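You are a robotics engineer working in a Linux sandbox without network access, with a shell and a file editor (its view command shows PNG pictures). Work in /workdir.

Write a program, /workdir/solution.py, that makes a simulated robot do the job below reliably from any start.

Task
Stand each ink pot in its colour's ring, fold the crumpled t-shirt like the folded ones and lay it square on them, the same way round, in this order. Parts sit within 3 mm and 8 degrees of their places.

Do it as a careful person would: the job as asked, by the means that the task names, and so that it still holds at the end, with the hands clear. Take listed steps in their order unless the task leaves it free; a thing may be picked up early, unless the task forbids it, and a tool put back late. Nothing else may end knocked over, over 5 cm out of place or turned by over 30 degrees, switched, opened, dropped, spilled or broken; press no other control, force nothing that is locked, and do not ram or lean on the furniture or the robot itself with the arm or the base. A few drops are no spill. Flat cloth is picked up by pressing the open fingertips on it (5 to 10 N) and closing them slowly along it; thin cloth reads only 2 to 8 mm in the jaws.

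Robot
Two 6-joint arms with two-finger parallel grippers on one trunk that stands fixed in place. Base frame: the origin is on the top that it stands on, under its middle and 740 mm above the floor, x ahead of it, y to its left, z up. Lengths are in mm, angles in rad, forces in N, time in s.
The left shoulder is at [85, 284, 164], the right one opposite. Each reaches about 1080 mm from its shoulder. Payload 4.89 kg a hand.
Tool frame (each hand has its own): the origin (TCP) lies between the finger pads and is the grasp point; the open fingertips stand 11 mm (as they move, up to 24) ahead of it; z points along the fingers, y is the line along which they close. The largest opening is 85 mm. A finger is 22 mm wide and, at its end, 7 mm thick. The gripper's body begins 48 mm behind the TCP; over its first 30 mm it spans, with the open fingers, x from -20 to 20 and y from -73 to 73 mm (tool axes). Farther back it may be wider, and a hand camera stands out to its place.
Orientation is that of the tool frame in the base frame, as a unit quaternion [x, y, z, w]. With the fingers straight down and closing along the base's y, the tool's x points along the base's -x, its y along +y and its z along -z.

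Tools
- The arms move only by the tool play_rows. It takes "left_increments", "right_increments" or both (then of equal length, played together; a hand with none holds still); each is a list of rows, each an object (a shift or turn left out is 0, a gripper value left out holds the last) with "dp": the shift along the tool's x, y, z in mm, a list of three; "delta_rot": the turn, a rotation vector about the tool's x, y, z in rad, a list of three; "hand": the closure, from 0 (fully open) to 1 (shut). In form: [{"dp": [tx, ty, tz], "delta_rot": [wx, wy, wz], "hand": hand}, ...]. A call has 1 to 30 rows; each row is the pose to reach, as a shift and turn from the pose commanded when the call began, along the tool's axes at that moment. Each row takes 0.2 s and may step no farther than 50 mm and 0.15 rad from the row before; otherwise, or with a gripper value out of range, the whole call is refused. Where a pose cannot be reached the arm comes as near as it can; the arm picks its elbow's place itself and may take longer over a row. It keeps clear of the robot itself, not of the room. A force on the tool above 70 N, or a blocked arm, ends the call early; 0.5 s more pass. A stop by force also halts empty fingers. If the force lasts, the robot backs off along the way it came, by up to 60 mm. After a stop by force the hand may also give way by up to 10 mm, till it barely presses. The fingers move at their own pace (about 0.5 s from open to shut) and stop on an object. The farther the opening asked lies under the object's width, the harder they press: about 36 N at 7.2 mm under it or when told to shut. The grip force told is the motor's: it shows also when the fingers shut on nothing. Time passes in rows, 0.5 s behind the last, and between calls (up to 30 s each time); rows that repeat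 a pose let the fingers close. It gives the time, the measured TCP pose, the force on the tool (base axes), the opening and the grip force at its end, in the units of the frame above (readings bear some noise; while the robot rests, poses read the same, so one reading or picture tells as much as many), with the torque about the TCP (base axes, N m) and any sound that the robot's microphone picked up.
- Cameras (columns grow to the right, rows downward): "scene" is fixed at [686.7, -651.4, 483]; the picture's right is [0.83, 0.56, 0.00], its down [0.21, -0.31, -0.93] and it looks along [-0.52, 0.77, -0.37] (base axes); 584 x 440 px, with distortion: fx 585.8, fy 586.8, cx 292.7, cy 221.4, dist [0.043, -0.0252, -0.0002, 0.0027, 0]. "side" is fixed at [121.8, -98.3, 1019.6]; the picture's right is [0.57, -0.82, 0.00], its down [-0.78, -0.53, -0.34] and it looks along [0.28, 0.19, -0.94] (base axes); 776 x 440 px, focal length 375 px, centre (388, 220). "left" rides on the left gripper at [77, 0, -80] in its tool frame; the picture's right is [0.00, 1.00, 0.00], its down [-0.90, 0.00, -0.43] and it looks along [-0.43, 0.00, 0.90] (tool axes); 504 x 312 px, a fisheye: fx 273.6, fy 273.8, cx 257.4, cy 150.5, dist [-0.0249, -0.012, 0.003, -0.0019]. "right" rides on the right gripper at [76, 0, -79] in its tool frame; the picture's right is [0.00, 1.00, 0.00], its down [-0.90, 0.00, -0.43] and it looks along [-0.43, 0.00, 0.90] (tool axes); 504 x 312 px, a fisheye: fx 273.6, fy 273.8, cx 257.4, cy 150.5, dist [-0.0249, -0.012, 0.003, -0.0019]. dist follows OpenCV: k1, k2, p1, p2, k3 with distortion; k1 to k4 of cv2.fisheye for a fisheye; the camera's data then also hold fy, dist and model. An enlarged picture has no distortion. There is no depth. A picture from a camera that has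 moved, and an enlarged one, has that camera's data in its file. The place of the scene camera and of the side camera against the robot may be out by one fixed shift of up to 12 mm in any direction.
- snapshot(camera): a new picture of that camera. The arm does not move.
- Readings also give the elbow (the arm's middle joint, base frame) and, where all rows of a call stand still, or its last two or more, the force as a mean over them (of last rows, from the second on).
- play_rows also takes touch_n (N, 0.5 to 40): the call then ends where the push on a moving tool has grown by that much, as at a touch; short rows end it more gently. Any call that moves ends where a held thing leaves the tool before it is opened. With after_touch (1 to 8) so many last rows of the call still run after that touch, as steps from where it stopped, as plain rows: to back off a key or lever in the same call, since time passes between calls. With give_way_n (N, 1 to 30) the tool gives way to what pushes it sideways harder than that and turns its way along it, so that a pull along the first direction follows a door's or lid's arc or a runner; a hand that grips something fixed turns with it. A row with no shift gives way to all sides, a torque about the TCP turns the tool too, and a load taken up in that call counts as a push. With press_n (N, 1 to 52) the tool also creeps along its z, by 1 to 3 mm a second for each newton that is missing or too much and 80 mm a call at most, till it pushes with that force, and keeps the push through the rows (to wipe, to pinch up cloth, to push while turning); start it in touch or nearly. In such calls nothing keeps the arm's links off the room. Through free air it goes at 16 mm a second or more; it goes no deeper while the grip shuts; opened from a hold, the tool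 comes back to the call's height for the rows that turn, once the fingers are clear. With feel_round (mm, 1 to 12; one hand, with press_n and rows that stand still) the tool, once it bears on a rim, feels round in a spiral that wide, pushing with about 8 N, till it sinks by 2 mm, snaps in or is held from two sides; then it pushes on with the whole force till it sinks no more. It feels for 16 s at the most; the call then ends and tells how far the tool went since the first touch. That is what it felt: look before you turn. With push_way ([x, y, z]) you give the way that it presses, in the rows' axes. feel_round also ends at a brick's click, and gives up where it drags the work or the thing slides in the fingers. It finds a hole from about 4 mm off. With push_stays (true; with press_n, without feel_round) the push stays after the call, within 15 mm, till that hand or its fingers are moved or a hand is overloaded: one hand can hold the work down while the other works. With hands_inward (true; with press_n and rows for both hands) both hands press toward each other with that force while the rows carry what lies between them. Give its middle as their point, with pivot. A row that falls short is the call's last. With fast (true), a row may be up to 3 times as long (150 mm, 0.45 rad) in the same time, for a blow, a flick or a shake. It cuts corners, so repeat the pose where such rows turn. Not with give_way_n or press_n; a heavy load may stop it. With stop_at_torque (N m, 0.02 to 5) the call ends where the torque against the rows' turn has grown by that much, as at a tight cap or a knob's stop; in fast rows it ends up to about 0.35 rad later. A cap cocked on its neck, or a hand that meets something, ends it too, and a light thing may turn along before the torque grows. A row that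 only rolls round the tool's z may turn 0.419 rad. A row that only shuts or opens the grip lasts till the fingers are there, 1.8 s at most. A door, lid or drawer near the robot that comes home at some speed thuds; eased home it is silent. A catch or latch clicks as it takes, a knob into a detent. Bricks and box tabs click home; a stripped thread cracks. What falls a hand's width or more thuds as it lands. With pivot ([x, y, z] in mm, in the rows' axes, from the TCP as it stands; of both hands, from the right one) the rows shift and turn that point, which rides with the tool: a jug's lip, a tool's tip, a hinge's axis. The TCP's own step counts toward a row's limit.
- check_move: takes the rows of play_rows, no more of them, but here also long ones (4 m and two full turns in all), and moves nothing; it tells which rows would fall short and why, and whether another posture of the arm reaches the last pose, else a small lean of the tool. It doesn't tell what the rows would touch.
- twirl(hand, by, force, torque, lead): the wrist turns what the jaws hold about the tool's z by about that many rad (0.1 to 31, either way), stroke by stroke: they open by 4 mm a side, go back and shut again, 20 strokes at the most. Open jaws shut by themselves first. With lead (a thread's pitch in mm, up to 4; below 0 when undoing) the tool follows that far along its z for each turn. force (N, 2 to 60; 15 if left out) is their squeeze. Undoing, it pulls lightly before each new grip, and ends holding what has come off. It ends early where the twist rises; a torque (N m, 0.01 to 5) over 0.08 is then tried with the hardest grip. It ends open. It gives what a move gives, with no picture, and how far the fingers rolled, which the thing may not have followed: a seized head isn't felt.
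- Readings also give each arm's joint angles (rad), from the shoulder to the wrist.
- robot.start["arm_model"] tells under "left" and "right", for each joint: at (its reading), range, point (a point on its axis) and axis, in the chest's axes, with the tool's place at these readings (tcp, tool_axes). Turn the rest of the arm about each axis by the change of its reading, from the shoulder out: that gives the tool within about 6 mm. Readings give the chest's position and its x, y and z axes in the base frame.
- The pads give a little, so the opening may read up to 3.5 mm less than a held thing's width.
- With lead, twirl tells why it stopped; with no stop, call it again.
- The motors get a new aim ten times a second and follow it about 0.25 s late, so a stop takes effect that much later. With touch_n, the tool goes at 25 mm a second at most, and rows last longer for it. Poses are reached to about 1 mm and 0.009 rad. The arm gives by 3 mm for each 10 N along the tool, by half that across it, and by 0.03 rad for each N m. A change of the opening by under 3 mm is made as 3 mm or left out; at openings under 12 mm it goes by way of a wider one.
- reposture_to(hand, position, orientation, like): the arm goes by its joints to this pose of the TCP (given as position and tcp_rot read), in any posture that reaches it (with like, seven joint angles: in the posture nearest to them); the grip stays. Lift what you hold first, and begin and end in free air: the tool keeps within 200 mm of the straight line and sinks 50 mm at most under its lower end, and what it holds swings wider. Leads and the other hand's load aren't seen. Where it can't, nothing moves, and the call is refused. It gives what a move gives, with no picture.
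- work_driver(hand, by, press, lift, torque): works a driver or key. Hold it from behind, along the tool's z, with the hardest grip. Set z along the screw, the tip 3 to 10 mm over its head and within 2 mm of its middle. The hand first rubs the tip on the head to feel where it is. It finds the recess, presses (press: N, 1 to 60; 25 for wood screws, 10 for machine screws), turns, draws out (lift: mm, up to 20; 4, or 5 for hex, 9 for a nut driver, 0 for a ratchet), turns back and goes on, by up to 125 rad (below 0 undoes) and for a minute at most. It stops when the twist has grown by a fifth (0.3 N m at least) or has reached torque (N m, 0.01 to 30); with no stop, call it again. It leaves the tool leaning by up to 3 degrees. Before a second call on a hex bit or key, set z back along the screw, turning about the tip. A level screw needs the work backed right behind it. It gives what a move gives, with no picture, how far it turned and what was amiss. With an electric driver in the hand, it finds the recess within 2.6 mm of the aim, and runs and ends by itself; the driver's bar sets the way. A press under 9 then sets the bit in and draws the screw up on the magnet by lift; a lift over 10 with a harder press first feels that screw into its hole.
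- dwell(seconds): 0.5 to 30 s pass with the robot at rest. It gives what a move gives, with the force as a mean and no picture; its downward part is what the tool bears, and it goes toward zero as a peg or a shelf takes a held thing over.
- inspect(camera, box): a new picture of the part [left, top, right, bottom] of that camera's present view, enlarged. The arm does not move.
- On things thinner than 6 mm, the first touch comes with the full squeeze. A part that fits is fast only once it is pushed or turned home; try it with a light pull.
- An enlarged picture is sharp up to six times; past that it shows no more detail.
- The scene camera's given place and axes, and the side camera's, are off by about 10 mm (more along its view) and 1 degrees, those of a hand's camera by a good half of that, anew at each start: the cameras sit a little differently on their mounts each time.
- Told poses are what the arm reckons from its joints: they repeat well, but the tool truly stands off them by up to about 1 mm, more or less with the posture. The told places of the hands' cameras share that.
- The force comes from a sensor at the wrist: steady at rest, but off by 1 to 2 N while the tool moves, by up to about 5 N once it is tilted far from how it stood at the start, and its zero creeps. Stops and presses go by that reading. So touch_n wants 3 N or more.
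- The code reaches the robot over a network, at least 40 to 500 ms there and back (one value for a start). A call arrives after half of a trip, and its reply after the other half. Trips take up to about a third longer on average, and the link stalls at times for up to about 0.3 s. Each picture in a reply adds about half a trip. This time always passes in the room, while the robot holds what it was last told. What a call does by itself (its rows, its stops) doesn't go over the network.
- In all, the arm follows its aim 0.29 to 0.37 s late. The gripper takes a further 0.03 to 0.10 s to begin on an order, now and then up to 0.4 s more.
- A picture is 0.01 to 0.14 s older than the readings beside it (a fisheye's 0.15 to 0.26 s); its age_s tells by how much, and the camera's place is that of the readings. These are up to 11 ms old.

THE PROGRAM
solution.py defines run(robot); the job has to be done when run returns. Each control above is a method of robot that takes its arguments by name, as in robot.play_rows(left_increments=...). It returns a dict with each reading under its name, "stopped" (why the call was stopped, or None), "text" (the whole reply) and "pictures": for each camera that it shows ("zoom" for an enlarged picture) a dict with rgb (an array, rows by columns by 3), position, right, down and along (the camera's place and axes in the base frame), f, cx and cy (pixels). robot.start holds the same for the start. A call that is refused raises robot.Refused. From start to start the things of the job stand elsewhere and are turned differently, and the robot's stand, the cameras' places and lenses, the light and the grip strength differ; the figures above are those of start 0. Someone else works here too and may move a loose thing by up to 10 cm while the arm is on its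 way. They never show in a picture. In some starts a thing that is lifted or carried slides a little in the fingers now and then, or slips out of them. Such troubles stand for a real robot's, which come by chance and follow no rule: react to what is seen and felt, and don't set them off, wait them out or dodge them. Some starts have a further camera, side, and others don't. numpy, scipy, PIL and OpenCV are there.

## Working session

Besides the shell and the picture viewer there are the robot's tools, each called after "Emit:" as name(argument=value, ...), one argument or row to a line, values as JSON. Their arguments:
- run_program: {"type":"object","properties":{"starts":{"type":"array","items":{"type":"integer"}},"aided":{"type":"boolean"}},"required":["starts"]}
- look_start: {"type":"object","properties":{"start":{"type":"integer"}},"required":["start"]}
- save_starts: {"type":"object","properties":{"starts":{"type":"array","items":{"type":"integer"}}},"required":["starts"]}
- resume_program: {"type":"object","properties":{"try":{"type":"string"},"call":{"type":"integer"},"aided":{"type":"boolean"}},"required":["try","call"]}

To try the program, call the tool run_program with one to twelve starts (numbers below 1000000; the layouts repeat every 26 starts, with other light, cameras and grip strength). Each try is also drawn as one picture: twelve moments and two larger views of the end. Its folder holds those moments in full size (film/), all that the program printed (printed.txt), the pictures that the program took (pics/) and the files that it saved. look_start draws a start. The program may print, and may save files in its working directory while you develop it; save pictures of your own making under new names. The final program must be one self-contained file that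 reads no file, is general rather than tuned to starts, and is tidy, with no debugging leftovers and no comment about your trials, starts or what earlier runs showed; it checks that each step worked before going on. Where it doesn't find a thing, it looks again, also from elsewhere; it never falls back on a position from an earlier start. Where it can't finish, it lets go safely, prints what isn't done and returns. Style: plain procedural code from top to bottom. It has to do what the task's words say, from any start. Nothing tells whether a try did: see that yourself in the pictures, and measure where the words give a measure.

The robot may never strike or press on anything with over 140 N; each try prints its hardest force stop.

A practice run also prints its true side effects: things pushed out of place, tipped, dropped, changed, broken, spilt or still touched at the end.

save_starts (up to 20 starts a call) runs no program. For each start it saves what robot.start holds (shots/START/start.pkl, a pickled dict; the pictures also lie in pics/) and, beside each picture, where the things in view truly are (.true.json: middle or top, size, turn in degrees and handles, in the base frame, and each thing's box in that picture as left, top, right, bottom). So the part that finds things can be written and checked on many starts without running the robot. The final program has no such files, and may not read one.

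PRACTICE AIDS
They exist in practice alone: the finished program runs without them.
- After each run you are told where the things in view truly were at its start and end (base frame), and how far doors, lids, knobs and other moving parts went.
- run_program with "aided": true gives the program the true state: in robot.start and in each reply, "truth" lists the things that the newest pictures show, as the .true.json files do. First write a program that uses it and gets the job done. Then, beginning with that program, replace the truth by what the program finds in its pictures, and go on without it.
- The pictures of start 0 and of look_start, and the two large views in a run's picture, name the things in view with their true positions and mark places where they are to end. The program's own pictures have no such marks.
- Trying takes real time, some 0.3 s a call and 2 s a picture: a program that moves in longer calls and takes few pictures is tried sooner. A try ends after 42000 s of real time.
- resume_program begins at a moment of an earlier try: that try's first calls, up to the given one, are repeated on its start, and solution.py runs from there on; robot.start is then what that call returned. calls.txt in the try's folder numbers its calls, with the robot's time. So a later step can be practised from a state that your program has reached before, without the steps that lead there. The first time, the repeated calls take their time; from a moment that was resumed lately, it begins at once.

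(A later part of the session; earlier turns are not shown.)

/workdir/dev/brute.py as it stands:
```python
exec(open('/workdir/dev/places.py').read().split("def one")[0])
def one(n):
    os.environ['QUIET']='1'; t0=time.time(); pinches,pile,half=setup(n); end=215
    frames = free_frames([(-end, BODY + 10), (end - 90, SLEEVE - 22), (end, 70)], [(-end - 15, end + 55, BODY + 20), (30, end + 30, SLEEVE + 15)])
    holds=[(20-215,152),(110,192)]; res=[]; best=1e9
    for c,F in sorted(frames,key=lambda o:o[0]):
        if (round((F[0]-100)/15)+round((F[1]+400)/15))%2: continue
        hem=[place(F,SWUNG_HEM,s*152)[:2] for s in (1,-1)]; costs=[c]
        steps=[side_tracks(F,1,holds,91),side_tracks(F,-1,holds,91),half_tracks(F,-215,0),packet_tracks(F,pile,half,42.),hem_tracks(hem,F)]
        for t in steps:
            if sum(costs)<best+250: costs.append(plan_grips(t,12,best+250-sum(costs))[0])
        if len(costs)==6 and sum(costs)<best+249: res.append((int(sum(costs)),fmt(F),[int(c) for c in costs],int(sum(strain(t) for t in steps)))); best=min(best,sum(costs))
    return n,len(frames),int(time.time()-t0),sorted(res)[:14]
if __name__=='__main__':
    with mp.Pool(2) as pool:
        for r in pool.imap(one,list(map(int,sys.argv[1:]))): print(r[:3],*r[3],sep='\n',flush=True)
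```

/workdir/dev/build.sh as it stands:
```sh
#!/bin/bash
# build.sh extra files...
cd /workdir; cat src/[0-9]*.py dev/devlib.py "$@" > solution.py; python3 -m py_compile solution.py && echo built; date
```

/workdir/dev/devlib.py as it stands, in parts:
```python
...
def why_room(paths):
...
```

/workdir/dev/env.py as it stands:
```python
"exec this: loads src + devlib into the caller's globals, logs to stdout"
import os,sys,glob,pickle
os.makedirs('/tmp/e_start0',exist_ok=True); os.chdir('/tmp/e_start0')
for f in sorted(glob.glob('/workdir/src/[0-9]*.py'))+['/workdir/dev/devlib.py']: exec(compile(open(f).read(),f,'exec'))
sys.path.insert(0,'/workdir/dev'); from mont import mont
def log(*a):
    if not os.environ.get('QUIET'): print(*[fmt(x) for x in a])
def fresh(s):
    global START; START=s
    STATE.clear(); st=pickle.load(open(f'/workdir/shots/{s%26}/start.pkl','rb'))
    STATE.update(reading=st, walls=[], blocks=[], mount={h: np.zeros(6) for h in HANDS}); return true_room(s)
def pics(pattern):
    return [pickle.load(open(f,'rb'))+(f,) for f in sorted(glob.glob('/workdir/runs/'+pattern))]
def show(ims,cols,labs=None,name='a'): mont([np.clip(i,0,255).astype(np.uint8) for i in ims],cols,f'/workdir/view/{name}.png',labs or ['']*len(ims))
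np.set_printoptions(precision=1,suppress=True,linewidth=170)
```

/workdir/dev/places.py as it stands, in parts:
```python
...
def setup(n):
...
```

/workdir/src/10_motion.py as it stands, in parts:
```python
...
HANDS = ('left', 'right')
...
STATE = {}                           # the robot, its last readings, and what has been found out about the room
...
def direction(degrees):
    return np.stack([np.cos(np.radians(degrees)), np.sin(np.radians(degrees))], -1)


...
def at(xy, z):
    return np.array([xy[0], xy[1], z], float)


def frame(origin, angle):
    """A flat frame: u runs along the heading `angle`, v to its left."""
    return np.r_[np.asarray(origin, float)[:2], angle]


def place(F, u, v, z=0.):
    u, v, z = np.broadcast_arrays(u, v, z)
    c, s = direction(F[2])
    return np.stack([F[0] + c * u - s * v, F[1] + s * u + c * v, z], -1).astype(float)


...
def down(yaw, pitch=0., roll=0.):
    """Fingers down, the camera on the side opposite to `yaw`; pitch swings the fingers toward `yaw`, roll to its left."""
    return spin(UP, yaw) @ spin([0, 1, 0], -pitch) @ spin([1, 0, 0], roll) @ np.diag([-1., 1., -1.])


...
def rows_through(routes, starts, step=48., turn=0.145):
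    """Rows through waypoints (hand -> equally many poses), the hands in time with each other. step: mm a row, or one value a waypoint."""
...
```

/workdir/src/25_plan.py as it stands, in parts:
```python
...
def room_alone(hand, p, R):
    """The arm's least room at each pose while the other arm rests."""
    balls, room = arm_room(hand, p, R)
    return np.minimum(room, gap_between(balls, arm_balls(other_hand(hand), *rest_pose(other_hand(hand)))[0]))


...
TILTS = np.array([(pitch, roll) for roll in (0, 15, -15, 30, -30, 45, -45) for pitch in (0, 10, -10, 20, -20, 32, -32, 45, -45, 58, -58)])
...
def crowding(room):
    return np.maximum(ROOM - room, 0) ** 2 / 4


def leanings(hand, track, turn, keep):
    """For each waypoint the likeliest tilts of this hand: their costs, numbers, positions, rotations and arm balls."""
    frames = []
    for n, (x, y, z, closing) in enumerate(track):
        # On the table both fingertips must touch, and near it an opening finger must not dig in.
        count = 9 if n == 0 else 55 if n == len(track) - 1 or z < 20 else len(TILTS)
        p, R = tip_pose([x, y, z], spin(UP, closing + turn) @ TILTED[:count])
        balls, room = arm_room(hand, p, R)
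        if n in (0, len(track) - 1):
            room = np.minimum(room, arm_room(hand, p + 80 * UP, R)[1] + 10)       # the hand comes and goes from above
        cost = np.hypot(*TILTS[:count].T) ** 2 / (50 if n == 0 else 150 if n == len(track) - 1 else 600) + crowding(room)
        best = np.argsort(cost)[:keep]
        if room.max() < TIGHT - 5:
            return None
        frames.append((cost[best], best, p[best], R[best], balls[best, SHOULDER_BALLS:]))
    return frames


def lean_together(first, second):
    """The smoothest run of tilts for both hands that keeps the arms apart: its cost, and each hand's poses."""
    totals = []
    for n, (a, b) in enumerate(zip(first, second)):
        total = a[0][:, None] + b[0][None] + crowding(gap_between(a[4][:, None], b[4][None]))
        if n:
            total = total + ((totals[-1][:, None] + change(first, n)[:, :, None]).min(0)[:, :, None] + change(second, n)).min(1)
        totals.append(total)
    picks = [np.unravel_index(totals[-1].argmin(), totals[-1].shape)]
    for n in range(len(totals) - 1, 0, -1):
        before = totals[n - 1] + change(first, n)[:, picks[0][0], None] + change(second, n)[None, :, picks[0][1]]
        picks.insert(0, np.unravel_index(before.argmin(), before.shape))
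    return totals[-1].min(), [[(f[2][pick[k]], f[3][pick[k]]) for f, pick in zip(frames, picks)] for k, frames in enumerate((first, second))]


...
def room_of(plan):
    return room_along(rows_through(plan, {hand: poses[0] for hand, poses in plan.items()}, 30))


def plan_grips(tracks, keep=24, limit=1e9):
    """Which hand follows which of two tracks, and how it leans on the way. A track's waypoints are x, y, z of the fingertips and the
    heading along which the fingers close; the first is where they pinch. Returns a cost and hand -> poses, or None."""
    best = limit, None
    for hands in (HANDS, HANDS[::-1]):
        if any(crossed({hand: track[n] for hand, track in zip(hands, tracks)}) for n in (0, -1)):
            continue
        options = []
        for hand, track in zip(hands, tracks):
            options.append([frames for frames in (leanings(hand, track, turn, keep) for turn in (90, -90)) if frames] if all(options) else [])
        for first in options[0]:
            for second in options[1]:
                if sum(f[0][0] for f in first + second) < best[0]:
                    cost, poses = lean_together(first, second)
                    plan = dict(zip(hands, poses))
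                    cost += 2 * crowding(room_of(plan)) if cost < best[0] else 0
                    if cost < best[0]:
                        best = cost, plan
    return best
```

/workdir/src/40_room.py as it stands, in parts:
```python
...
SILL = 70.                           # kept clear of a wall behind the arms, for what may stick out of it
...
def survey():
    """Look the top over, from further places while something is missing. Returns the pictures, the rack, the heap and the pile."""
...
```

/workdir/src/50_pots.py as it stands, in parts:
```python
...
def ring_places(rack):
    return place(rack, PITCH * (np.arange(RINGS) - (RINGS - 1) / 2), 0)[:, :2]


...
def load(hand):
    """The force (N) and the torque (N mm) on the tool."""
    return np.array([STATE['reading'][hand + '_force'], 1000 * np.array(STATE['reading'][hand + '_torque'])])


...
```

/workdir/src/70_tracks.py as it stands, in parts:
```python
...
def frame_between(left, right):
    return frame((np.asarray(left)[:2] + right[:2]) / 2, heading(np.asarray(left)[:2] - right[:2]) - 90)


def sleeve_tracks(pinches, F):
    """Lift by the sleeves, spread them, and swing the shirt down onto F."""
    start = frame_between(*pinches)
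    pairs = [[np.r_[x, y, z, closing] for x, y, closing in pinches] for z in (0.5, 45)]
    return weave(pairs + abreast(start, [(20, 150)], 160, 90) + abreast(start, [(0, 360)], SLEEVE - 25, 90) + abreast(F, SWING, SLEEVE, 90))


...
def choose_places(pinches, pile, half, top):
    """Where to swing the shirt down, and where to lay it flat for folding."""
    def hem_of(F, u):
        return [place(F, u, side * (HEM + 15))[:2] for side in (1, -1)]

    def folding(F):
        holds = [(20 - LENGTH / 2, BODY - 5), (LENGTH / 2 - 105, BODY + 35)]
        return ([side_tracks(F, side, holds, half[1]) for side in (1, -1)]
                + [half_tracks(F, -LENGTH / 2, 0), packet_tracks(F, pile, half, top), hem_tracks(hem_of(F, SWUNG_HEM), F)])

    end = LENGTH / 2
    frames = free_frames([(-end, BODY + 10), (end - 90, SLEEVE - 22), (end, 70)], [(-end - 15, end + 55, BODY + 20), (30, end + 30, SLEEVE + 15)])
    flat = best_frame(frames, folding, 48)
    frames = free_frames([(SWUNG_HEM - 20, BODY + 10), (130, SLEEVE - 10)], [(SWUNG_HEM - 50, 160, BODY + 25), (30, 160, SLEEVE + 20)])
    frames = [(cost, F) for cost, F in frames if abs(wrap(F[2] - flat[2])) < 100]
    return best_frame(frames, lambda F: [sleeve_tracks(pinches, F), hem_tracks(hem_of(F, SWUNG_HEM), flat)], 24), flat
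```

```bash
cd /workdir && export OMP_NUM_THREADS=1 && sed -i 's/(end - 90, SLEEVE - 22), (end, 70)/(end - 90, SLEEVE - 12), (end, 70)/' src/70_tracks.py dev/brute.py && cat > /tmp/t2.py <<'EOF'
exec(open('/workdir/dev/places.py').read().split("if __name__")[0])
for n, sw in ((17,(385,110,10)),(17,(370,110,90)),(25,(370,95,0))):
    pinches,pile,half=setup(n); print(n, pinches, frame_between(*pinches))
    for d in (0,20,-20,35,-35):
        P=[pinches[0]+[0,0,d],pinches[1]]
        tr=sleeve_tracks(P,frame(sw[:2],sw[2])); c,plan=plan_grips(tr)
        print(d, int(c), plan and (int(room_of(plan)), {h:[int(np.degrees(np.arccos(-R[2,2]))) for p,R in v[:5]] for h,v in plan.items()}))
        if d==0 and plan: why_room(rows_through(plan,{h:p[0] for h,p in plan.items()}))
EOF
python3 /tmp/t2.py; grep -h "^plan" runs/030_*/log.txt runs/029_*/log.txt| cut -c1-220
```

```text
17 [array([235. , 331.5, -36.3]), array([ 389.3,  171. , -255. ])] [312.2 251.2  43.9]
0 639 (5, {'left': [45, 35, 35, 42, 42], 'right': [0, 0, 0, 0, 0]})
      why left 47 {'self': [5, 0, [245.0, 345.0, 25.0]]}
20 1000000000 None
-20 112 (30, {'left': [45, 35, 35, 42, 42], 'right': [0, 0, 0, 0, 0]})
35 432 (29, {'left': [45, 35, 45, 45, 48], 'right': [9, 17, 17, 17, 9]})
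-35 89 (30, {'left': [31, 31, 35, 42, 42], 'right': [0, 0, 0, 0, 0]})
17 [array([235. , 331.5, -36.3]), array([ 389.3,  171. , -255. ])] [312.2 251.2  43.9]
0 829 (1, {'left': [45, 35, 35, 42, 42], 'right': [0, 0, 0, 0, 0]})
      why left 51 {'self': [5, 0, [245.0, 345.0, 25.0]], 'wall0': [7, 23, [183.0, 249.0, 394.0]], 'wall1': [7, 23, [183.0, 249.0, 394.0]]}
20 1000000000 None
-20 652 (1, {'left': [45, 35, 35, 42, 42], 'right': [0, 0, 0, 0, 0]})
35 949 (1, {'left': [45, 35, 45, 45, 48], 'right': [9, 17, 15, 15, 0]})
-35 630 (1, {'left': [31, 31, 35, 42, 42], 'right': [0, 0, 0, 0, 0]})
25 [array([211.1, 313.9, -59.7]), array([288.9, 105.3,  81.6])] [250.  209.6  20.5]
plan 64.9 {'right': [[288, 312, 27, 27, 14], [158, 185, 35, -15, 0]], 'left': [[383, 108, 27, -19, 2], [558, 185, 36, 0, 0]]}
plan 62.8 {'left': [[247, 342, 25, -29, -28], [523, 469, 36, 0, 0]], 'right': [[389, 166, 24, 0, 0], [453, 69, 36, 0, 0]]}
plan 44.2 {'left': [[387, 241, 24, 0, 0], [164, 166, 34, -28, 9]], 'right': [[434, 23, 24, 0, 0], [558, 170, 36, 0, 0]]}
plan 21.6 {'right': [[210, -86, 26, -10, 0], [262, -164, 40, -19, -3]], 'left': [[480, -94, 24, 0, 0], [524, -118, 38, 0, 0]]}
plan 42.8 {'right': [[240, -162, 27, 2, -19], [319, -156, 40, 1, -10]], 'left': [[156, 103, 27, -2, 19], [332, 129, 40, -1, 10]]}
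plan 0.0 {'right': [[524, -135, 24, 0, 0], [399, -143, 38, 0, 0]], 'left': [[507, 192, 24, 0, 0], [374, 183, 38, 0, 0]]}
plan 20.9 {'right': [[317, -149, 27, 0, 0], [281, 220, 50, 10, 1]], 'left': [[445, -138, 29, -19, -2], [409, 225, 49, -11, 14]]}
plan 70.1 {'left': [[300, 66, 30, 0, 0], [459, 575, 85, -15, 0]], 'right': [[428, 70, 32, -19, -1], [455, 447, 88, 0, 19]]}
plan 43.9 {'left': [[258, 291, 27, -28, -12], [523, 484, 36, 0, 0]], 'right': [[337, 80, 25, 0, 0], [453, 84, 36, 0, 0]]}
plan 86.3 {'left': [[277, 482, 27, -5, -19], [93, 106, 39, -32, 7]], 'right': [[206, 204, 26, 2, 10], [286, -72, 37, 9, 11]]}/tmp/t2.py:7: RuntimeWarning: invalid value encountered in arccos
  print(d, int(c), plan and (int(room_of(plan)), {h:[int(np.degrees(np.arccos(-R[2,2]))) for p,R in v[:5]] for h,v in plan.items()}))
Traceback (most recent call last):
  File "/tmp/t2.py", line 7, in <module>
    print(d, int(c), plan and (int(room_of(plan)), {h:[int(np.degrees(np.arccos(-R[2,2]))) for p,R in v[:5]] for h,v in plan.items()}))
                                                       ~~~^^^^^^^^^^^^^^^^^^^^^^^^^^^^^^^^
ValueError: cannot convert float NaN to integer
```

```bash
cd /workdir && export OMP_NUM_THREADS=1 && python3 - <<'EOF'
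p='src/25_plan.py'; s=open(p).read()
s=s.replace("""        cost = np.hypot(*TILTS[:count].T) ** 2 / (50 if n == 0 else 150 if n == len(track) - 1 else 600) + crowding(room)
""","""        cost = np.hypot(*TILTS[:count].T) ** 2 / (50 if n == 0 else 150 if n == len(track) - 1 else 600) + crowding(room)
        cost += 2 * abs(abs(turn) - 90) * (n == 0)
""")
s=s.replace('''def lean_together(''','''def least_cost(frames):
    return sum(frame_[0][0] for frame_ in frames)


def ways_to_follow(hand, track, keep):
    """The leanings for either way round of the hand; where both are cramped, also for pinches that are a little askew."""
    ways = []
    for turns in ((90, -90), (70, 110, -70, -110)):
        if min(map(least_cost, ways), default=1e9) > 70:
            ways += filter(None, (leanings(hand, track, turn, keep) for turn in turns))
    return sorted(ways, key=least_cost)[:3]


def lean_together(''')
s=s.replace("""            options.append([frames for frames in (leanings(hand, track, turn, keep) for turn in (90, -90)) if frames] if all(options) else [])
""","""            options.append(ways_to_follow(hand, track, keep) if all(options) else [])
""")
s=s.replace("if sum(f[0][0] for f in first + second) < best[0]:","if least_cost(first + second) < best[0]:")
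open(p,'w').write(s)
EOF
time python3 dev/places.py 0 7 17 20 23 5 25 3 22 9
```

```text
0 [385.0, 110.0, 10.0] [370.0, 170.0, 90.0] [(52, 31), (126, 30), (98, 38), (0, 71), (49, 30), (194, 24)] 37
7 [385.0, 110.0, 10.0] [370.0, 170.0, 90.0] [(35, 31), (126, 30), (98, 38), (0, 71), (49, 30), (194, 24)] 38
17 [340.0, 155.0, 90.0] [370.0, 170.0, 90.0] [(255, 27), (62, 29), (98, 38), (0, 71), (49, 30), (194, 24)] 38
20 [385.0, 110.0, 10.0] [370.0, 170.0, 90.0] [(53, 30), (126, 30), (98, 38), (0, 71), (49, 30), (194, 24)] 37
23 [415.0, 20.0, 0.0] [340.0, 80.0, -90.0] [(32, 31), (94, 29), (0, 63), (148, 23), (85, 31), (100, 29)] 43
5 [310.0, 35.0, -90.0] [325.0, 110.0, -90.0] [(89, 30), (115, 28), (0, 56), (196, 22), (118, 25), (201, 24)] 32
25 [310.0, 35.0, -90.0] [325.0, 110.0, -90.0] [(186, 30), (115, 28), (0, 56), (196, 22), (118, 25), (201, 24)] 34
3 [370.0, 95.0, 0.0] [325.0, 110.0, -90.0] [(53, 34), (187, 29), (0, 56), (196, 22), (118, 25), (146, 27)] 37
22 [295.0, 140.0, 0.0] [250.0, 170.0, 40.0] [(102, 30), (323, 25), (576, 9), (15, 28), (327, 18), (677, 11)] 20
9 [505.0, 170.0, -50.0] [460.0, 200.0, -80.0] [(3, 31), (44, 27), (0, 47), (123, 33), (104, 23), (122, 31)] 65
real	3m47.507s
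user	6m26.574s
sys	0m5.150s
```

```bash
cd /workdir && export OMP_NUM_THREADS=1 && dev/build.sh && (timeout 560 python3 dev/fake.py 0 3 5 9 17 22 > /tmp/f1.txt 2>&1 & timeout 560 python3 dev/fake.py 4 7 8 19 23 24 > /tmp/f2.txt 2>&1; wait; cat /tmp/f1.txt /tmp/f2.txt)
```

```text
built
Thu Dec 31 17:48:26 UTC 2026
Done: the ink pots stand in their rings, and the t-shirt lies folded on the pile.
0 time 253.4 stage 6 cpu 53
Stopped: the arms have no room to get where they have to. Not done: stand the ink pots in their rings; fold the t-shirt and lay it on the pile.
3 time 29.9 stage 0 cpu 6
Stopped: an ink pot is out of reach. Not done: stand the ink pots in their rings; fold the t-shirt and lay it on the pile.
5 time 376.0 stage 0 cpu 27
Stopped: the rack, the t-shirt or the pile was not found. Not done: stand the ink pots in their rings; fold the t-shirt and lay it on the pile.
9 time 9.1 stage 0 cpu 13
Done: the ink pots stand in their rings, and the t-shirt lies folded on the pile.
17 time 255.0 stage 6 cpu 55
Stopped: the arms have no room to get where they have to. Not done: fold the t-shirt and lay it on the pile.
22 time 172.9 stage 2 cpu 28
Done: the ink pots stand in their rings, and the t-shirt lies folded on the pile.
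4 time 250.9 stage 6 cpu 55
Done: the ink pots stand in their rings, and the t-shirt lies folded on the pile.
7 time 254.3 stage 6 cpu 55
Done: the ink pots stand in their rings, and the t-shirt lies folded on the pile.
8 time 245.5 stage 6 cpu 55
Done: the ink pots stand in their rings, and the t-shirt lies folded on the pile.
19 time 255.3 stage 6 cpu 52
Stopped: an ink pot is out of reach. Not done: stand the ink pots in their rings; fold the t-shirt and lay it on the pile.
23 time 71.6 stage 0 cpu 10
Stopped: the arms have no room to get where they have to. Not done: stand the ink pots in their rings; fold the t-shirt and lay it on the pile.
24 time 67.4 stage 0 cpu 8
```

```bash
cd /workdir && for n in 3 23 24; do echo "=== $n"; grep -v "round\|pic my" /tmp/fake_start$n/log.txt | tail -12 | cut -c1-260; done; echo "=== 9"; grep -v "round\|pic my" /tmp/fake_start9/log.txt | cut -c1-260 | head -30; echo === 5;  grep "^pot\|^colours" /tmp/fake_start5/log.txt | cut -c1-200 | head -40; echo == 22; grep -v "round\|pic my\|   frame" /tmp/fake_start22/log.txt | tail -8 | cut -c1-260
```

```text
=== 3
   travel room 43.1
  #16 t=24.0 real=5 rows=16  l:[540, 420, 260] e=0 F=[0.0, 0.0, 0.0]  w=85.0 r:[407, -151, 125] e=0 F=[0.0, 0.0, 0.0]  w=48.0  
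pot 1 [407.0, -151.0] truth [0.0, -0.0]
  #18 t=25.5 real=6 rows=4  r:[407, -151, 82] e=0 F=[0.0, 0.0, 0.0]  w=48.0  
pot 1 [407.0, -151.0] truth [0.0, -0.0]
  #20 t=27.0 real=6 rows=4 {'touch_n': 6} r:[407, -151, 42] e=0 F=[0.0, 0.0, 0.0] [0.0, 0.0, 0.0] w=48.0  
  #21 t=27.9 real=6 rows=1  r:[407, -151, 42] e=0 F=[0.0, 0.0, 0.0]  w=31.6  
   travel room -8.6
      why right 7 {'wall0': [-2, 6, [273.0, -325.0, 135.0]]}
GAVE UP the arms have no room to get where they have to
  #22 t=28.8 real=6 rows=1  l:[540, 420, 260] e=0 F=[0.0, 0.0, 0.0]  w=60.00000000000001 r:[407, -151, 42] e=0 F=[0.0, 0.0, 0.0]  w=60.00000000000001  
  #23 t=29.9 real=6 rows=2  l:[540, 420, 260] e=0 F=[0.0, 0.0, 0.0]  w=60.00000000000001 r:[407, -151, 125] e=0 F=[0.0, 0.0, 0.0]  w=60.00000000000001  
=== 23
pot 3 [386.1, -39.0] truth [-0.1, -0.0]
  #43 t=63.2 real=10 rows=4 {'touch_n': 6} r:[386, -39, 42] e=0 F=[0.0, 0.0, 0.0] [0.0, 0.0, 0.0] w=48.0  
  #44 t=64.1 real=10 rows=1  r:[386, -39, 42] e=0 F=[0.0, 0.0, 0.0]  w=31.6  
   travel room 60.0
  #45 t=66.2 real=10 rows=7  l:[533, 503, 260] e=0 F=[0.0, 0.0, 0.0]  w=48.0 r:[431, -275, 135] e=0 F=[0.0, 0.0, 0.0]  w=31.6  
ring 3 [431.0, -275.0] expected [430.8, -275.0] colour off x10 0.0
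  #47 t=68.5 real=10 rows=8 {'touch_n': 6} r:[431, -275, 47] e=8 F=[0.0, 0.0, 0.0] [0.0, 0.0, 0.0] w=31.6 touch 
  #48 t=69.8 real=10 rows=3  r:[431, -275, 125] e=0 F=[0.0, 0.0, 0.0]  w=48.0  
pot plan [[4954.7, 'r'], [664.9, 'r'], [596.0, 'r'], [959.7, 'l'], [591.3, 'l'], [606.9, 'l']]
GAVE UP an ink pot is out of reach
  #49 t=70.7 real=10 rows=1  l:[533, 503, 260] e=0 F=[0.0, 0.0, 0.0]  w=60.00000000000001 r:[431, -275, 125] e=0 F=[0.0, 0.0, 0.0]  w=60.00000000000001  
  #50 t=71.6 real=10 rows=1  l:[533, 503, 260] e=0 F=[0.0, 0.0, 0.0]  w=60.00000000000001 r:[431, -275, 125] e=0 F=[0.0, 0.0, 0.0]  w=60.00000000000001  
=== 24
   travel room 33.1
  #46 t=61.5 real=8 rows=16  l:[255, -18, 125] e=0 F=[0.0, 0.0, 0.0]  w=48.0 r:[428, -729, 260] e=0 F=[0.0, 0.0, 0.0]  w=48.0  
pot 0 [255.0, -18.0] truth [-0.0, 0.0]
  #48 t=63.0 real=8 rows=4  l:[255, -18, 82] e=0 F=[0.0, 0.0, 0.0]  w=48.0  
pot 0 [255.1, -18.1] truth [-0.1, 0.1]
  #50 t=64.5 real=8 rows=4 {'touch_n': 6} l:[255, -18, 42] e=0 F=[0.0, 0.0, 0.0] [0.0, 0.0, 0.0] w=48.0  
  #51 t=65.4 real=8 rows=1  l:[255, -18, 42] e=0 F=[0.0, 0.0, 0.0]  w=31.6  
   travel room 1.7
      why arms 1.7 12
GAVE UP the arms have no room to get where they have to
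  #52 t=66.3 real=8 rows=1  l:[255, -18, 42] e=0 F=[0.0, 0.0, 0.0]  w=60.00000000000001 r:[428, -729, 260] e=0 F=[0.0, 0.0, 0.0]  w=60.00000000000001  
  #53 t=67.4 real=8 rows=2  l:[255, -18, 125] e=0 F=[0.0, 0.0, 0.0]  w=60.00000000000001 r:[428, -729, 260] e=0 F=[0.0, 0.0, 0.0]  w=60.00000000000001  
=== 9
   travel room 92.0
  #1 t=1.9 real=0 rows=6  l:[405, 400, 485] e=0 F=[0.0, 0.0, 0.0]  w=85.1 r:[375, -180, 485] e=0 F=[0.0, 0.0, 0.0]  w=85.1  
rack [1.0, [208.0, -100.0, 136.0]]
patches [[-0.6, 419.2, 132.6, np.False_, 185.4], [-0.8, 605.1, 1071.5, np.False_, 141.0]]
edges [[134.0, 392.0], [-46.0, 416.6]] walls [[180.0, 165.0], [134.0, 322.0]]
rack [1.0, [208.0, -100.0, 136.0]]
patches [[-0.6, 419.2, 132.6, np.False_, 185.4], [-0.8, 605.1, 1071.5, np.False_, 141.0]]
edges [[134.0, 392.0], [-46.0, 416.6]] walls [[180.0, 165.0], [134.0, 322.0]]
rack [1.0, [208.0, -100.0, 136.0]]
patches [[-0.6, 419.2, 132.6, np.False_, 185.4], [-0.8, 605.1, 1071.5, np.False_, 141.0]]
edges [[134.0, 392.0], [-46.0, 416.6]] walls [[180.0, 165.0], [134.0, 322.0]]
   travel room 21.5
  #4 t=5.4 real=7 rows=14  l:[691, 531, 450] e=0 F=[0.0, 0.0, 0.0]  w=85.1 r:[428, -729, 260] e=0 F=[0.0, 0.0, 0.0]  w=85.1  
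rack [1.0, [208.0, -100.0, 136.0]]
patches [[-0.6, 419.2, 132.6, np.False_, 185.4], [-1.0, 774.7, 456.6, np.True_, 449.4]]
edges [[45.0, 1069.1], [135.0, 379.0], [-45.0, 415.8]] walls [[180.0, 165.0], [45.0, 1069.1], [135.0, 309.0]]
rack [1.0, [208.0, -100.0, 136.0]]
patches [[-0.6, 419.2, 132.6, np.False_, 185.4], [-1.0, 774.7, 456.6, np.True_, 449.4]]
edges [[45.0, 1069.1], [135.0, 379.0], [-45.0, 415.8]] walls [[180.0, 165.0], [45.0, 1069.1], [135.0, 309.0]]
rack [1.0, [208.0, -100.0, 136.0]]
patches [[-0.6, 419.2, 132.6, np.False_, 185.4], [-1.0, 774.7, 456.6, np.True_, 449.4]]
edges [[45.0, 1069.1], [135.0, 379.0], [-45.0, 415.8]] walls [[180.0, 165.0], [45.0, 1069.1], [135.0, 309.0]]
   travel room 13.6
  #6 t=7.3 real=13 rows=6  l:[511, 584, 260] e=0 F=[0.0, 0.0, 0.0]  w=85.1 r:[395, -570, 461] e=0 F=[0.0, 0.0, 0.0]  w=85.1  
GAVE UP the rack, the t-shirt or the pile was not found
  #8 t=8.2 real=13 rows=1  l:[511, 584, 260] e=0 F=[0.0, 0.0, 0.0]  w=60.00000000000001 r:[395, -570, 461] e=0 F=[0.0, 0.0, 0.0]  w=60.00000000000001  
  #9 t=9.1 real=13 rows=1  l:[511, 584, 260] e=0 F=[0.0, 0.0, 0.0]  w=60.00000000000001 r:[395, -570, 461] e=0 F=[0.0, 0.0, 0.0]  w=60.00000000000001  
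=== 5
colours x10 [[0.0, 0.0], [-10.0, 0.5], [-5.9, -8.1], [5.5, -8.3], [10.0, -0.8]] pots {0: [133.2, -18.0], 1: [410.0, -101.9], 2: [374.0, -7.9], 3: [484.2, -25.7], 4: [252.0, -56.9]}
pot plan [[7574.2, 'r'], [1651.8, 'r'], [1620.8, 'r'], [742.9, 'l'], [339.5, 'l'], [472.4, 'l']]
pot 0 [133.0, -18.0] truth [-0.0, 0.0]
pot 0 None truth None
pot plan [[7574.8, 'r'], [1652.0, 'r'], [1620.9, 'r'], [743.7, 'l'], [339.6, 'l'], [472.4, 'l']]
pot 0 [133.1, -18.0] truth [-0.1, 0.0]
pot 0 None truth None
pot plan [[7574.8, 'r'], [1652.0, 'r'], [1620.9, 'r'], [743.7, 'l'], [339.6, 'l'], [472.4, 'l']]
pot 0 [133.1, -18.0] truth [-0.1, 0.0]
pot 0 None truth None
pot plan [[7574.8, 'r'], [1652.0, 'r'], [1620.9, 'r'], [743.7, 'l'], [339.6, 'l'], [472.4, 'l']]
pot 0 [133.1, -18.0] truth [-0.1, 0.0]
pot 0 None truth None
pot plan [[7574.8, 'r'], [1652.0, 'r'], [1620.9, 'r'], [743.7, 'l'], [339.6, 'l'], [472.4, 'l']]
pot 0 [133.1, -18.0] truth [-0.1, 0.0]
pot 0 None truth None
pot plan [[7574.8, 'r'], [1652.0, 'r'], [1620.9, 'r'], [743.7, 'l'], [339.6, 'l'], [472.4, 'l']]
pot 0 [133.1, -18.0] truth [-0.1, 0.0]
pot 0 None truth None
pot plan [[7574.8, 'r'], [1652.0, 'r'], [1620.9, 'r'], [743.7, 'l'], [339.6, 'l'], [472.4, 'l']]
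pot 0 [133.1, -18.0] truth [-0.1, 0.0]
pot 0 None truth None
pot plan [[7574.8, 'r'], [1652.0, 'r'], [1620.9, 'r'], [743.7, 'l'], [339.6, 'l'], [472.4, 'l']]
pot 0 [133.1, -18.0] truth [-0.1, 0.0]
pot 0 None truth None
pot plan [[7574.8, 'r'], [1652.0, 'r'], [1620.9, 'r'], [743.7, 'l'], [339.6, 'l'], [472.4, 'l']]
pot 0 [133.1, -18.0] truth [-0.1, 0.0]
pot 0 None truth None
pot plan [[7574.8, 'r'], [1652.0, 'r'], [1620.9, 'r'], [743.7, 'l'], [339.6, 'l'], [472.4, 'l']]
pot 0 [133.1, -18.0] truth [-0.1, 0.0]
pot 0 None truth None
pot plan [[7574.8, 'r'], [1652.0, 'r'], [1620.9, 'r'], [743.7, 'l'], [339.6, 'l'], [472.4, 'l']]
pot 0 [133.1, -18.0] truth [-0.1, 0.0]
pot 0 None truth None
pot plan [[7574.8, 'r'], [1652.0, 'r'], [1620.9, 'r'], [743.7, 'l'], [339.6, 'l'], [472.4, 'l']]
pot 0 [133.1, -18.0] truth [-0.1, 0.0]
pot 0 None truth None
pot plan [[7574.8, 'r'], [1652.0, 'r'], [1620.9, 'r'], [743.7, 'l'], [339.6, 'l'], [472.4, 'l']]
pot 0 [133.1, -18.0] truth [-0.1, 0.0]
pot 0 None truth None
== 22
plan 788.2 {'right': [[-3, 206, 24, 0, 0], [44, 144, 36, -39, 22]], 'left': [[264, 409, 27, -26, -15], [328, 287, 40, -9, -22]]}
      why right 13 {'wall0': [10, 0, [-3.0, 206.0, 24.0]]}
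   travel room -17.3
      why right 62 {'wall0': [10, 52, [-3.0, 206.0, 75.0]]}
      why arms -17.3 48
GAVE UP the arms have no room to get where they have to
  #97 t=172.0 real=28 rows=1  l:[284, 37, 424] e=0 F=[0.0, 0.0, 0.0]  w=60.00000000000001 r:[428, -729, 260] e=0 F=[0.0, 0.0, 0.0]  w=60.00000000000001  
  #98 t=172.9 real=28 rows=1  l:[284, 37, 424] e=0 F=[0.0, 0.0, 0.0]  w=60.00000000000001 r:[428, -729, 260] e=0 F=[0.0, 0.0, 0.0]  w=60.00000000000001  
```

```bash
cd /workdir && export OMP_NUM_THREADS=1 && cat > /tmp/t3.py <<'EOF'
exec(open('/workdir/dev/places.py').read().split("def rooms")[0])
def setup2(n):
    T=fresh(n); U,V=direction(T[2]),direction(T[2]+90); STATE['walls'][1]=(-U,-U@place(T,-235+SILL,0)[:2]); STATE['rack']=frame(place(T,377,-175),T[2]); TT={}
    for f in glob.glob(f'/workdir/shots/{n}/pics/*.true.json'):
        for t in json.load(open(f))['things']: TT[t['name']]=t
    return [np.array(TT[c+' ink pot']['centre'][:2]) if c+' ink pot' in TT else None for c in ('black','teal','green','orange','red')]
yaws=np.arange(0,360,10)
for n in range(26):
    pots=setup2(n); print('==',n,[None if p is None else p.round().astype(int).tolist() for p in pots])
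    for k,pot in enumerate(pots):
        if pot is None: continue
        ring=ring_places(STATE['rack'])[k]; res={}
        for hand in HANDS:
            for pitch in (0,18,-18,-32,-45):
                r=[]
                for spot,turns in ((pot,yaws),(ring,STATE['rack'][2]+np.array([0,20,-20,40,-40,180,160,200,140,220]))):
                    R=np.array([down(y,pitch) for y in turns])
                    r.append(int(np.minimum(*[room_alone(hand,np.tile(at(spot,z),(len(R),1)),R) for z in (42,125)]).max()))
                res[hand[0],pitch]=r
        if max(min(v) for (h,p),v in res.items() if abs(p)<20)<30: print('   ',k,pot.round(),ring.round(),res)
EOF
python3 /tmp/t3.py
```

```text
== 0 [[357, -82], [393, 12], [318, -2], [257, -74], [502, -12]]
== 1 [[499, -10], [452, 34], [552, 36], [442, -134], [381, 58]]
== 2 [[663, 354], [631, 298], [739, 296], [636, 421], [513, 487]]
== 3 [[262, -157], [407, -151], [212, -233], [215, -76], [134, -288]]
    0 [ 262. -157.] [ 219. -325.] {('l', 0): [25, -73], ('l', 18): [36, -70], ('l', -18): [36, -63], ('l', -32): [45, -68], ('l', -45): [53, -54], ('r', 0): [-40, -166], ('r', 18): [25, -74], ('r', -18): [28, -74], ('r', -32): [79, 10], ('r', -45): [57, 57]}
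    1 [ 407. -151.] [ 273. -325.] {('l', 0): [42, -38], ('l', 18): [54, -25], ('l', -18): [54, -33], ('l', -32): [63, -20], ('l', -45): [57, -9], ('r', 0): [89, -100], ('r', 18): [86, -8], ('r', -18): [86, -3], ('r', -32): [79, 76], ('r', -45): [57, 57]}
    2 [ 212. -233.] [ 327. -325.] {('l', 0): [-21, 10], ('l', 18): [-9, 24], ('l', -18): [-14, 13], ('l', -32): [-3, 29], ('l', -45): [6, 40], ('r', 0): [-152, -25], ('r', 18): [-58, 53], ('r', -18): [-58, 63], ('r', -32): [15, 79], ('r', -45): [57, 57]}
    4 [ 134. -288.] [ 435. -325.] {('l', 0): [-54, 31], ('l', 18): [-50, 39], ('l', -18): [-54, 39], ('l', -32): [-43, 45], ('l', -45): [-32, 51], ('r', 0): [-258, 89], ('r', 18): [-88, 86], ('r', -18): [-88, 86], ('r', -32): [-78, 79], ('r', -45): [-14, 57]}
== 4 [[533, -105], [155, 35], [517, 131], [411, -36], [277, 27]]
== 5 [[133, -18], [410, -102], [374, -8], [484, -25], [252, -57]]
    0 [133. -18.] [ 219. -225.] {('l', 0): [8, -15], ('l', 18): [30, 0], ('l', -18): [30, -7], ('l', -32): [41, 5], ('l', -45): [44, 16], ('r', 0): [-7, -137], ('r', 18): [26, -47], ('r', -18): [26, -47], ('r', -32): [43, 25], ('r', -45): [43, 57]}
    1 [ 410. -102.] [ 273. -225.] {('l', 0): [47, 9], ('l', 18): [61, 24], ('l', -18): [61, 17], ('l', -32): [72, 32], ('l', -45): [57, 39], ('r', 0): [84, -75], ('r', 18): [86, 5], ('r', -18): [86, 9], ('r', -32): [79, 78], ('r', -45): [57, 57]}
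== 6 [[182, -21], [183, -76], [493, -64], [433, 43], [523, 13]]
== 7 [[149, -69], [305, -16], [533, -23], [377, -78], [236, 15]]
    0 [149. -69.] [ 269. -175.] {('l', 0): [18, 25], ('l', 18): [29, 35], ('l', -18): [29, 35], ('l', -32): [40, 43], ('l', -45): [51, 51], ('r', 0): [-33, -46], ('r', 18): [7, 19], ('r', -18): [10, 25], ('r', -32): [45, 79], ('r', -45): [57, 57]}
== 8 [[304, -36], [509, -17], [417, -95], [158, -113], [405, -16]]
    3 [ 158. -113.] [ 431. -175.] {('l', 0): [17, 42], ('l', 18): [27, 53], ('l', -18): [27, 53], ('l', -32): [36, 62], ('l', -45): [45, 57], ('r', 0): [-65, 89], ('r', 18): [-10, 86], ('r', -18): [-10, 86], ('r', -32): [35, 79], ('r', -45): [57, 57]}
== 9 [[291, -23], [435, -20], [309, -90], [162, 128], [373, 37]]
    0 [291. -23.] [138. -31.] {('l', 0): [-22, -62], ('l', 18): [0, -43], ('l', -18): [0, -43], ('l', -32): [10, -31], ('l', -45): [18, -23], ('r', 0): [49, -12], ('r', 18): [68, 14], ('r', -18): [68, 14], ('r', -32): [79, 36], ('r', -45): [57, 49]}
    1 [435. -20.] [176. -69.] {('l', 0): [3, -57], ('l', 18): [14, -40], ('l', -18): [14, -40], ('l', -32): [21, -30], ('l', -45): [28, -22], ('r', 0): [69, -25], ('r', 18): [86, 10], ('r', -18): [86, 10], ('r', -32): [79, 41], ('r', -45): [57, 57]}
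    2 [309. -90.] [ 214. -107.] {('l', 0): [-30, -53], ('l', 18): [-11, -38], ('l', -18): [-11, -38], ('l', -32): [3, -29], ('l', -45): [10, -22], ('r', 0): [35, -36], ('r', 18): [81, 5], ('r', -18): [81, 5], ('r', -32): [79, 53], ('r', -45): [57, 57]}
    3 [162. 128.] [ 252. -145.] {('l', 0): [-173, -50], ('l', 18): [-90, -36], ('l', -18): [-90, -36], ('l', -32): [-19, -28], ('l', -45): [10, -21], ('r', 0): [16, -40], ('r', 18): [26, 14], ('r', -18): [26, 14], ('r', -32): [35, 72], ('r', -45): [43, 57]}
== 10 [[280, 87], [187, -106], [475, -8], [168, 41], [452, -99]]
== 11 [[546, 357], [747, 254], [606, 285], [374, 478], [658, 338]]
    3 [374. 478.] [570. 173.] {('l', 0): [-2, 34], ('l', 18): [17, 43], ('l', -18): [17, 43], ('l', -32): [26, 49], ('l', -45): [52, 54], ('r', 0): [-153, 56], ('r', 18): [24, 67], ('r', -18): [24, 67], ('r', -32): [29, 76], ('r', -45): [33, 57]}
== 12 [[796, 324], [667, 283], [646, 372], [626, 574], [417, 394]]
== 13 [[284, 21], [396, -72], [239, -42], [531, 29], [143, -169]]
    4 [ 143. -169.] [ 485. -175.] {('l', 0): [13, 47], ('l', 18): [21, 58], ('l', -18): [21, 58], ('l', -32): [28, 67], ('l', -45): [35, 57], ('r', 0): [-128, 89], ('r', 18): [-54, 86], ('r', -18): [-54, 86], ('r', -32): [-1, 79], ('r', -45): [51, 57]}
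== 14 [[629, 509], [477, 513], [756, 230], [671, 278], [830, 285]]
== 15 [[720, 369], [660, 270], [657, 407], [604, 472], [504, 471]]
== 16 [[724, 412], [836, 323], [712, 276], [658, 459], [530, 391]]
== 17 [[353, 0], [193, -177], [263, 7], [404, -104], [461, -58]]
    1 [ 193. -177.] [ 323. -175.] {('l', 0): [17, 30], ('l', 18): [26, 41], ('l', -18): [26, 41], ('l', -32): [34, 50], ('l', -45): [41, 57], ('r', 0): [-112, 5], ('r', 18): [-35, 62], ('r', -18): [-35, 75], ('r', -32): [25, 79], ('r', -45): [57, 57]}
== 18 [[101, -63], [403, 59], [210, -5], [342, -5], [475, -96]]
    0 [101. -63.] [ 269. -175.] {('l', 0): [13, 25], ('l', 18): [23, 35], ('l', -18): [23, 35], ('l', -32): [33, 43], ('l', -45): [34, 51], ('r', 0): [-36, -46], ('r', 18): [-1, 19], ('r', -18): [0, 25], ('r', -32): [29, 79], ('r', -45): [33, 57]}
== 19 [[378, 64], [250, 76], [378, -73], [221, -98], [143, -133]]
    4 [ 143. -133.] [ 485. -175.] {('l', 0): [14, 47], ('l', 18): [23, 58], ('l', -18): [23, 58], ('l', -32): [31, 67], ('l', -45): [39, 57], ('r', 0): [-87, 89], ('r', 18): [-28, 86], ('r', -18): [-28, 86], ('r', -32): [18, 79], ('r', -45): [57, 57]}
== 20 [[281, -23], [182, -41], [526, -69], [467, 95], [402, 44]]
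== 21 [[427, 444], [634, 339], [639, 235], [586, 383], [568, 284]]
    0 [427. 444.] [456. 287.] {('l', 0): [-5, 5], ('l', 18): [20, 44], ('l', -18): [20, 47], ('l', -32): [51, 46], ('l', -45): [57, 46], ('r', 0): [-115, 35], ('r', 18): [29, 44], ('r', -18): [29, 44], ('r', -32): [35, 51], ('r', -45): [40, 57]}
== 22 [[110, -52], [271, -13], [389, 7], [211, 23], [289, 50]]
    0 [110. -52.] [ 169. -175.] {('l', 0): [14, 15], ('l', 18): [25, 23], ('l', -18): [25, 23], ('l', -32): [35, 31], ('l', -45): [35, 38], ('r', 0): [-28, -125], ('r', 18): [4, -50], ('r', -18): [6, -50], ('r', -32): [33, 9], ('r', -45): [34, 57]}
    1 [271. -13.] [ 223. -175.] {('l', 0): [40, 20], ('l', 18): [58, 29], ('l', -18): [58, 29], ('l', -32): [73, 38], ('l', -45): [57, 45], ('r', 0): [44, -88], ('r', 18): [63, -16], ('r', -18): [63, -12], ('r', -32): [77, 49], ('r', -45): [57, 57]}
== 23 [[407, -167], [498, -120], [269, -68], [386, -39], [96, -189]]
    0 [ 407. -167.] [ 269. -275.] {('l', 0): [40, -28], ('l', 18): [52, -13], ('l', -18): [52, -14], ('l', -32): [61, -3], ('l', -45): [57, 5], ('r', 0): [89, -101], ('r', 18): [86, -9], ('r', -18): [86, -8], ('r', -32): [79, 69], ('r', -45): [57, 57]}
    4 [  96. -189.] [ 485. -275.] {('l', 0): [9, 38], ('l', 18): [15, 48], ('l', -18): [15, 48], ('l', -32): [21, 55], ('l', -45): [27, 57], ('r', 0): [-159, 89], ('r', 18): [-75, 86], ('r', -18): [-75, 86], ('r', -32): [-31, 79], ('r', -45): [14, 57]}
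== 24 [[255, -18], [190, 4], [467, -44], [95, -91], [378, -42]]
    0 [255. -18.] [ 219. -225.] {('l', 0): [37, -15], ('l', 18): [54, 0], ('l', -18): [54, -7], ('l', -32): [69, 5], ('l', -45): [57, 16], ('r', 0): [37, -137], ('r', 18): [59, -47], ('r', -18): [59, -47], ('r', -32): [76, 25], ('r', -45): [57, 57]}
    1 [190.   4.] [ 273. -225.] {('l', 0): [15, 9], ('l', 18): [42, 24], ('l', -18): [42, 17], ('l', -32): [57, 32], ('l', -45): [57, 39], ('r', 0): [19, -75], ('r', 18): [42, 5], ('r', -18): [42, 9], ('r', -32): [55, 78], ('r', -45): [57, 57]}
    3 [ 95. -91.] [ 381. -225.] {('l', 0): [11, 33], ('l', 18): [20, 42], ('l', -18): [20, 42], ('l', -32): [29, 50], ('l', -45): [37, 57], ('r', 0): [-54, 50], ('r', 18): [-14, 86], ('r', -18): [-14, 86], ('r', -32): [18, 79], ('r', -45): [45, 57]}
== 25 [[473, -138], [437, -78], [370, -20], [148, -31], [237, -34]]
    0 [ 473. -138.] [ 219. -225.] {('l', 0): [50, -15], ('l', 18): [62, 0], ('l', -18): [62, -7], ('l', -32): [72, 5], ('l', -45): [57, 16], ('r', 0): [89, -137], ('r', 18): [86, -47], ('r', -18): [86, -47], ('r', -32): [79, 25], ('r', -45): [57, 57]}
    1 [437. -78.] [ 273. -225.] {('l', 0): [54, 9], ('l', 18): [68, 24], ('l', -18): [68, 17], ('l', -32): [79, 32], ('l', -45): [57, 39], ('r', 0): [82, -75], ('r', 18): [86, 5], ('r', -18): [86, 9], ('r', -32): [79, 78], ('r', -45): [57, 57]}
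```

```bash
cd /workdir && export OMP_NUM_THREADS=1 && cat > /tmp/t4.py <<'EOF'
exec(open('/workdir/dev/env.py').read())
ims=[]
fs=sorted(glob.glob('/tmp/fake_start5/my/*_pot.pkl'))[-1:]+sorted(glob.glob('/tmp/fake_start9/my/*.pkl'))[:2]+sorted(glob.glob('/workdir/runs/030_start17/my/*survey.pkl'))[:2]+sorted(glob.glob('/workdir/runs/030_start23/my/*pot.pkl'))[-2:-1]
for f in fs:
    p=pickle.load(open(f,'rb'))[0]; im=p['rgb'].copy(); im[p['clear']==0]=im[p['clear']==0]*[1,.6,.6]; ims.append(im)
show(ims,2)
EOF
python3 /tmp/t4.py
```

```text
(no output)
```

View /workdir/view/a.png

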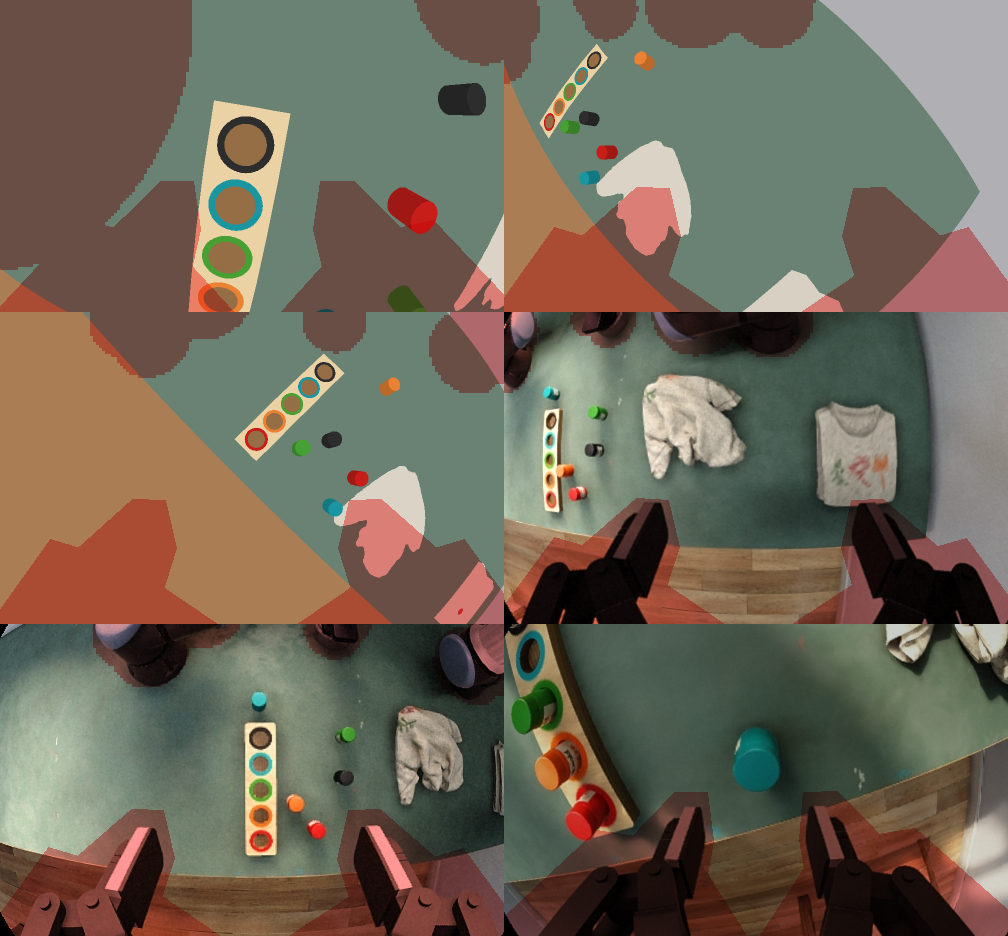

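```bash
cd /workdir && grep -v "round\|travel room" /tmp/fake_start5/log.txt | tail -22 | cut -c1-200; export OMP_NUM_THREADS=1; cat > /tmp/t4.py <<'EOF'
exec(open('/workdir/dev/env.py').read())
ims=[]
fs=sorted(glob.glob('/tmp/fake_start5/my/*_pot.pkl'))[:2]
for f in fs:
    p=pickle.load(open(f,'rb'))[0]; im=p['rgb'].copy(); im[p['clear']==0]=im[p['clear']==0]*[1,.6,.6]; ims.append(im)
show(ims,2)
EOF
python3 /tmp/t4.py
```

```text
  pic my/077_pot call 182
pot 3 [291.7, -222.0] truth [118.3, 120.0]
  #183 t=354.4 real=26 rows=1  l:[266, -223, 125] e=0 F=[0.0, 0.0, 0.0]  w=62.0  
pot plan [[1734.7, 'r'], [80.8, 'r'], [43.4, 'r'], [57.0, 'l'], [79.2, 'l'], [68.4, 'l']]
  #184 t=359.9 real=26 rows=24  l:[511, 584, 260] e=0 F=[0.0, 0.0, 0.0]  w=62.0 r:[292, -222, 145] e=0 F=[0.0, 0.0, 0.0]  w=62.0  
  pic my/078_pot call 185
pot 3 [266.0, -225.5] truth [-14.0, 168.5]
  #186 t=360.8 real=26 rows=1  r:[292, -222, 125] e=0 F=[0.0, 0.0, 0.0]  w=62.0  
pot plan [[3349.4, 'r'], [344.0, 'r'], [267.5, 'r'], [231.5, 'l'], [110.9, 'l'], [143.5, 'l']]
  #187 t=366.3 real=26 rows=24  l:[266, -226, 145] e=0 F=[0.0, 0.0, 0.0]  w=62.0 r:[428, -729, 260] e=0 F=[0.0, 0.0, 0.0]  w=62.0  
  pic my/079_pot call 188
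pot 3 [240.6, -210.8] truth [11.4, 153.8]
  #189 t=367.2 real=26 rows=1  l:[266, -226, 125] e=0 F=[0.0, 0.0, 0.0]  w=62.0  
pot plan [[4586.2, 'r'], [837.6, 'r'], [793.8, 'r'], [335.7, 'l'], [218.6, 'l'], [216.4, 'l']]
  #190 t=373.3 real=27 rows=27  l:[241, -211, 145] e=0 F=[0.0, 0.0, 0.0]  w=62.0 r:[428, -729, 260] e=0 F=[0.0, 0.0, 0.0]  w=62.0  
  pic my/080_pot call 191
pot 3 [212.9, -226.2] truth [39.1, 169.2]
  #192 t=374.2 real=27 rows=1  l:[241, -211, 125] e=0 F=[0.0, 0.0, 0.0]  w=62.0  
pot plan [[7854.6, 'r'], [1901.2, 'r'], [1869.4, 'r'], [634.7, 'l'], [402.0, 'l'], [480.7, 'l']]
GAVE UP an ink pot is out of reach
  #193 t=375.1 real=27 rows=1  l:[241, -211, 125] e=0 F=[0.0, 0.0, 0.0]  w=60.00000000000001 r:[428, -729, 260] e=0 F=[0.0, 0.0, 0.0]  w=60.00000000000001  
  #194 t=376.0 real=27 rows=1  l:[241, -211, 125] e=0 F=[0.0, 0.0, 0.0]  w=60.00000000000001 r:[428, -729, 260] e=0 F=[0.0, 0.0, 0.0]  w=60.00000000000001  
```

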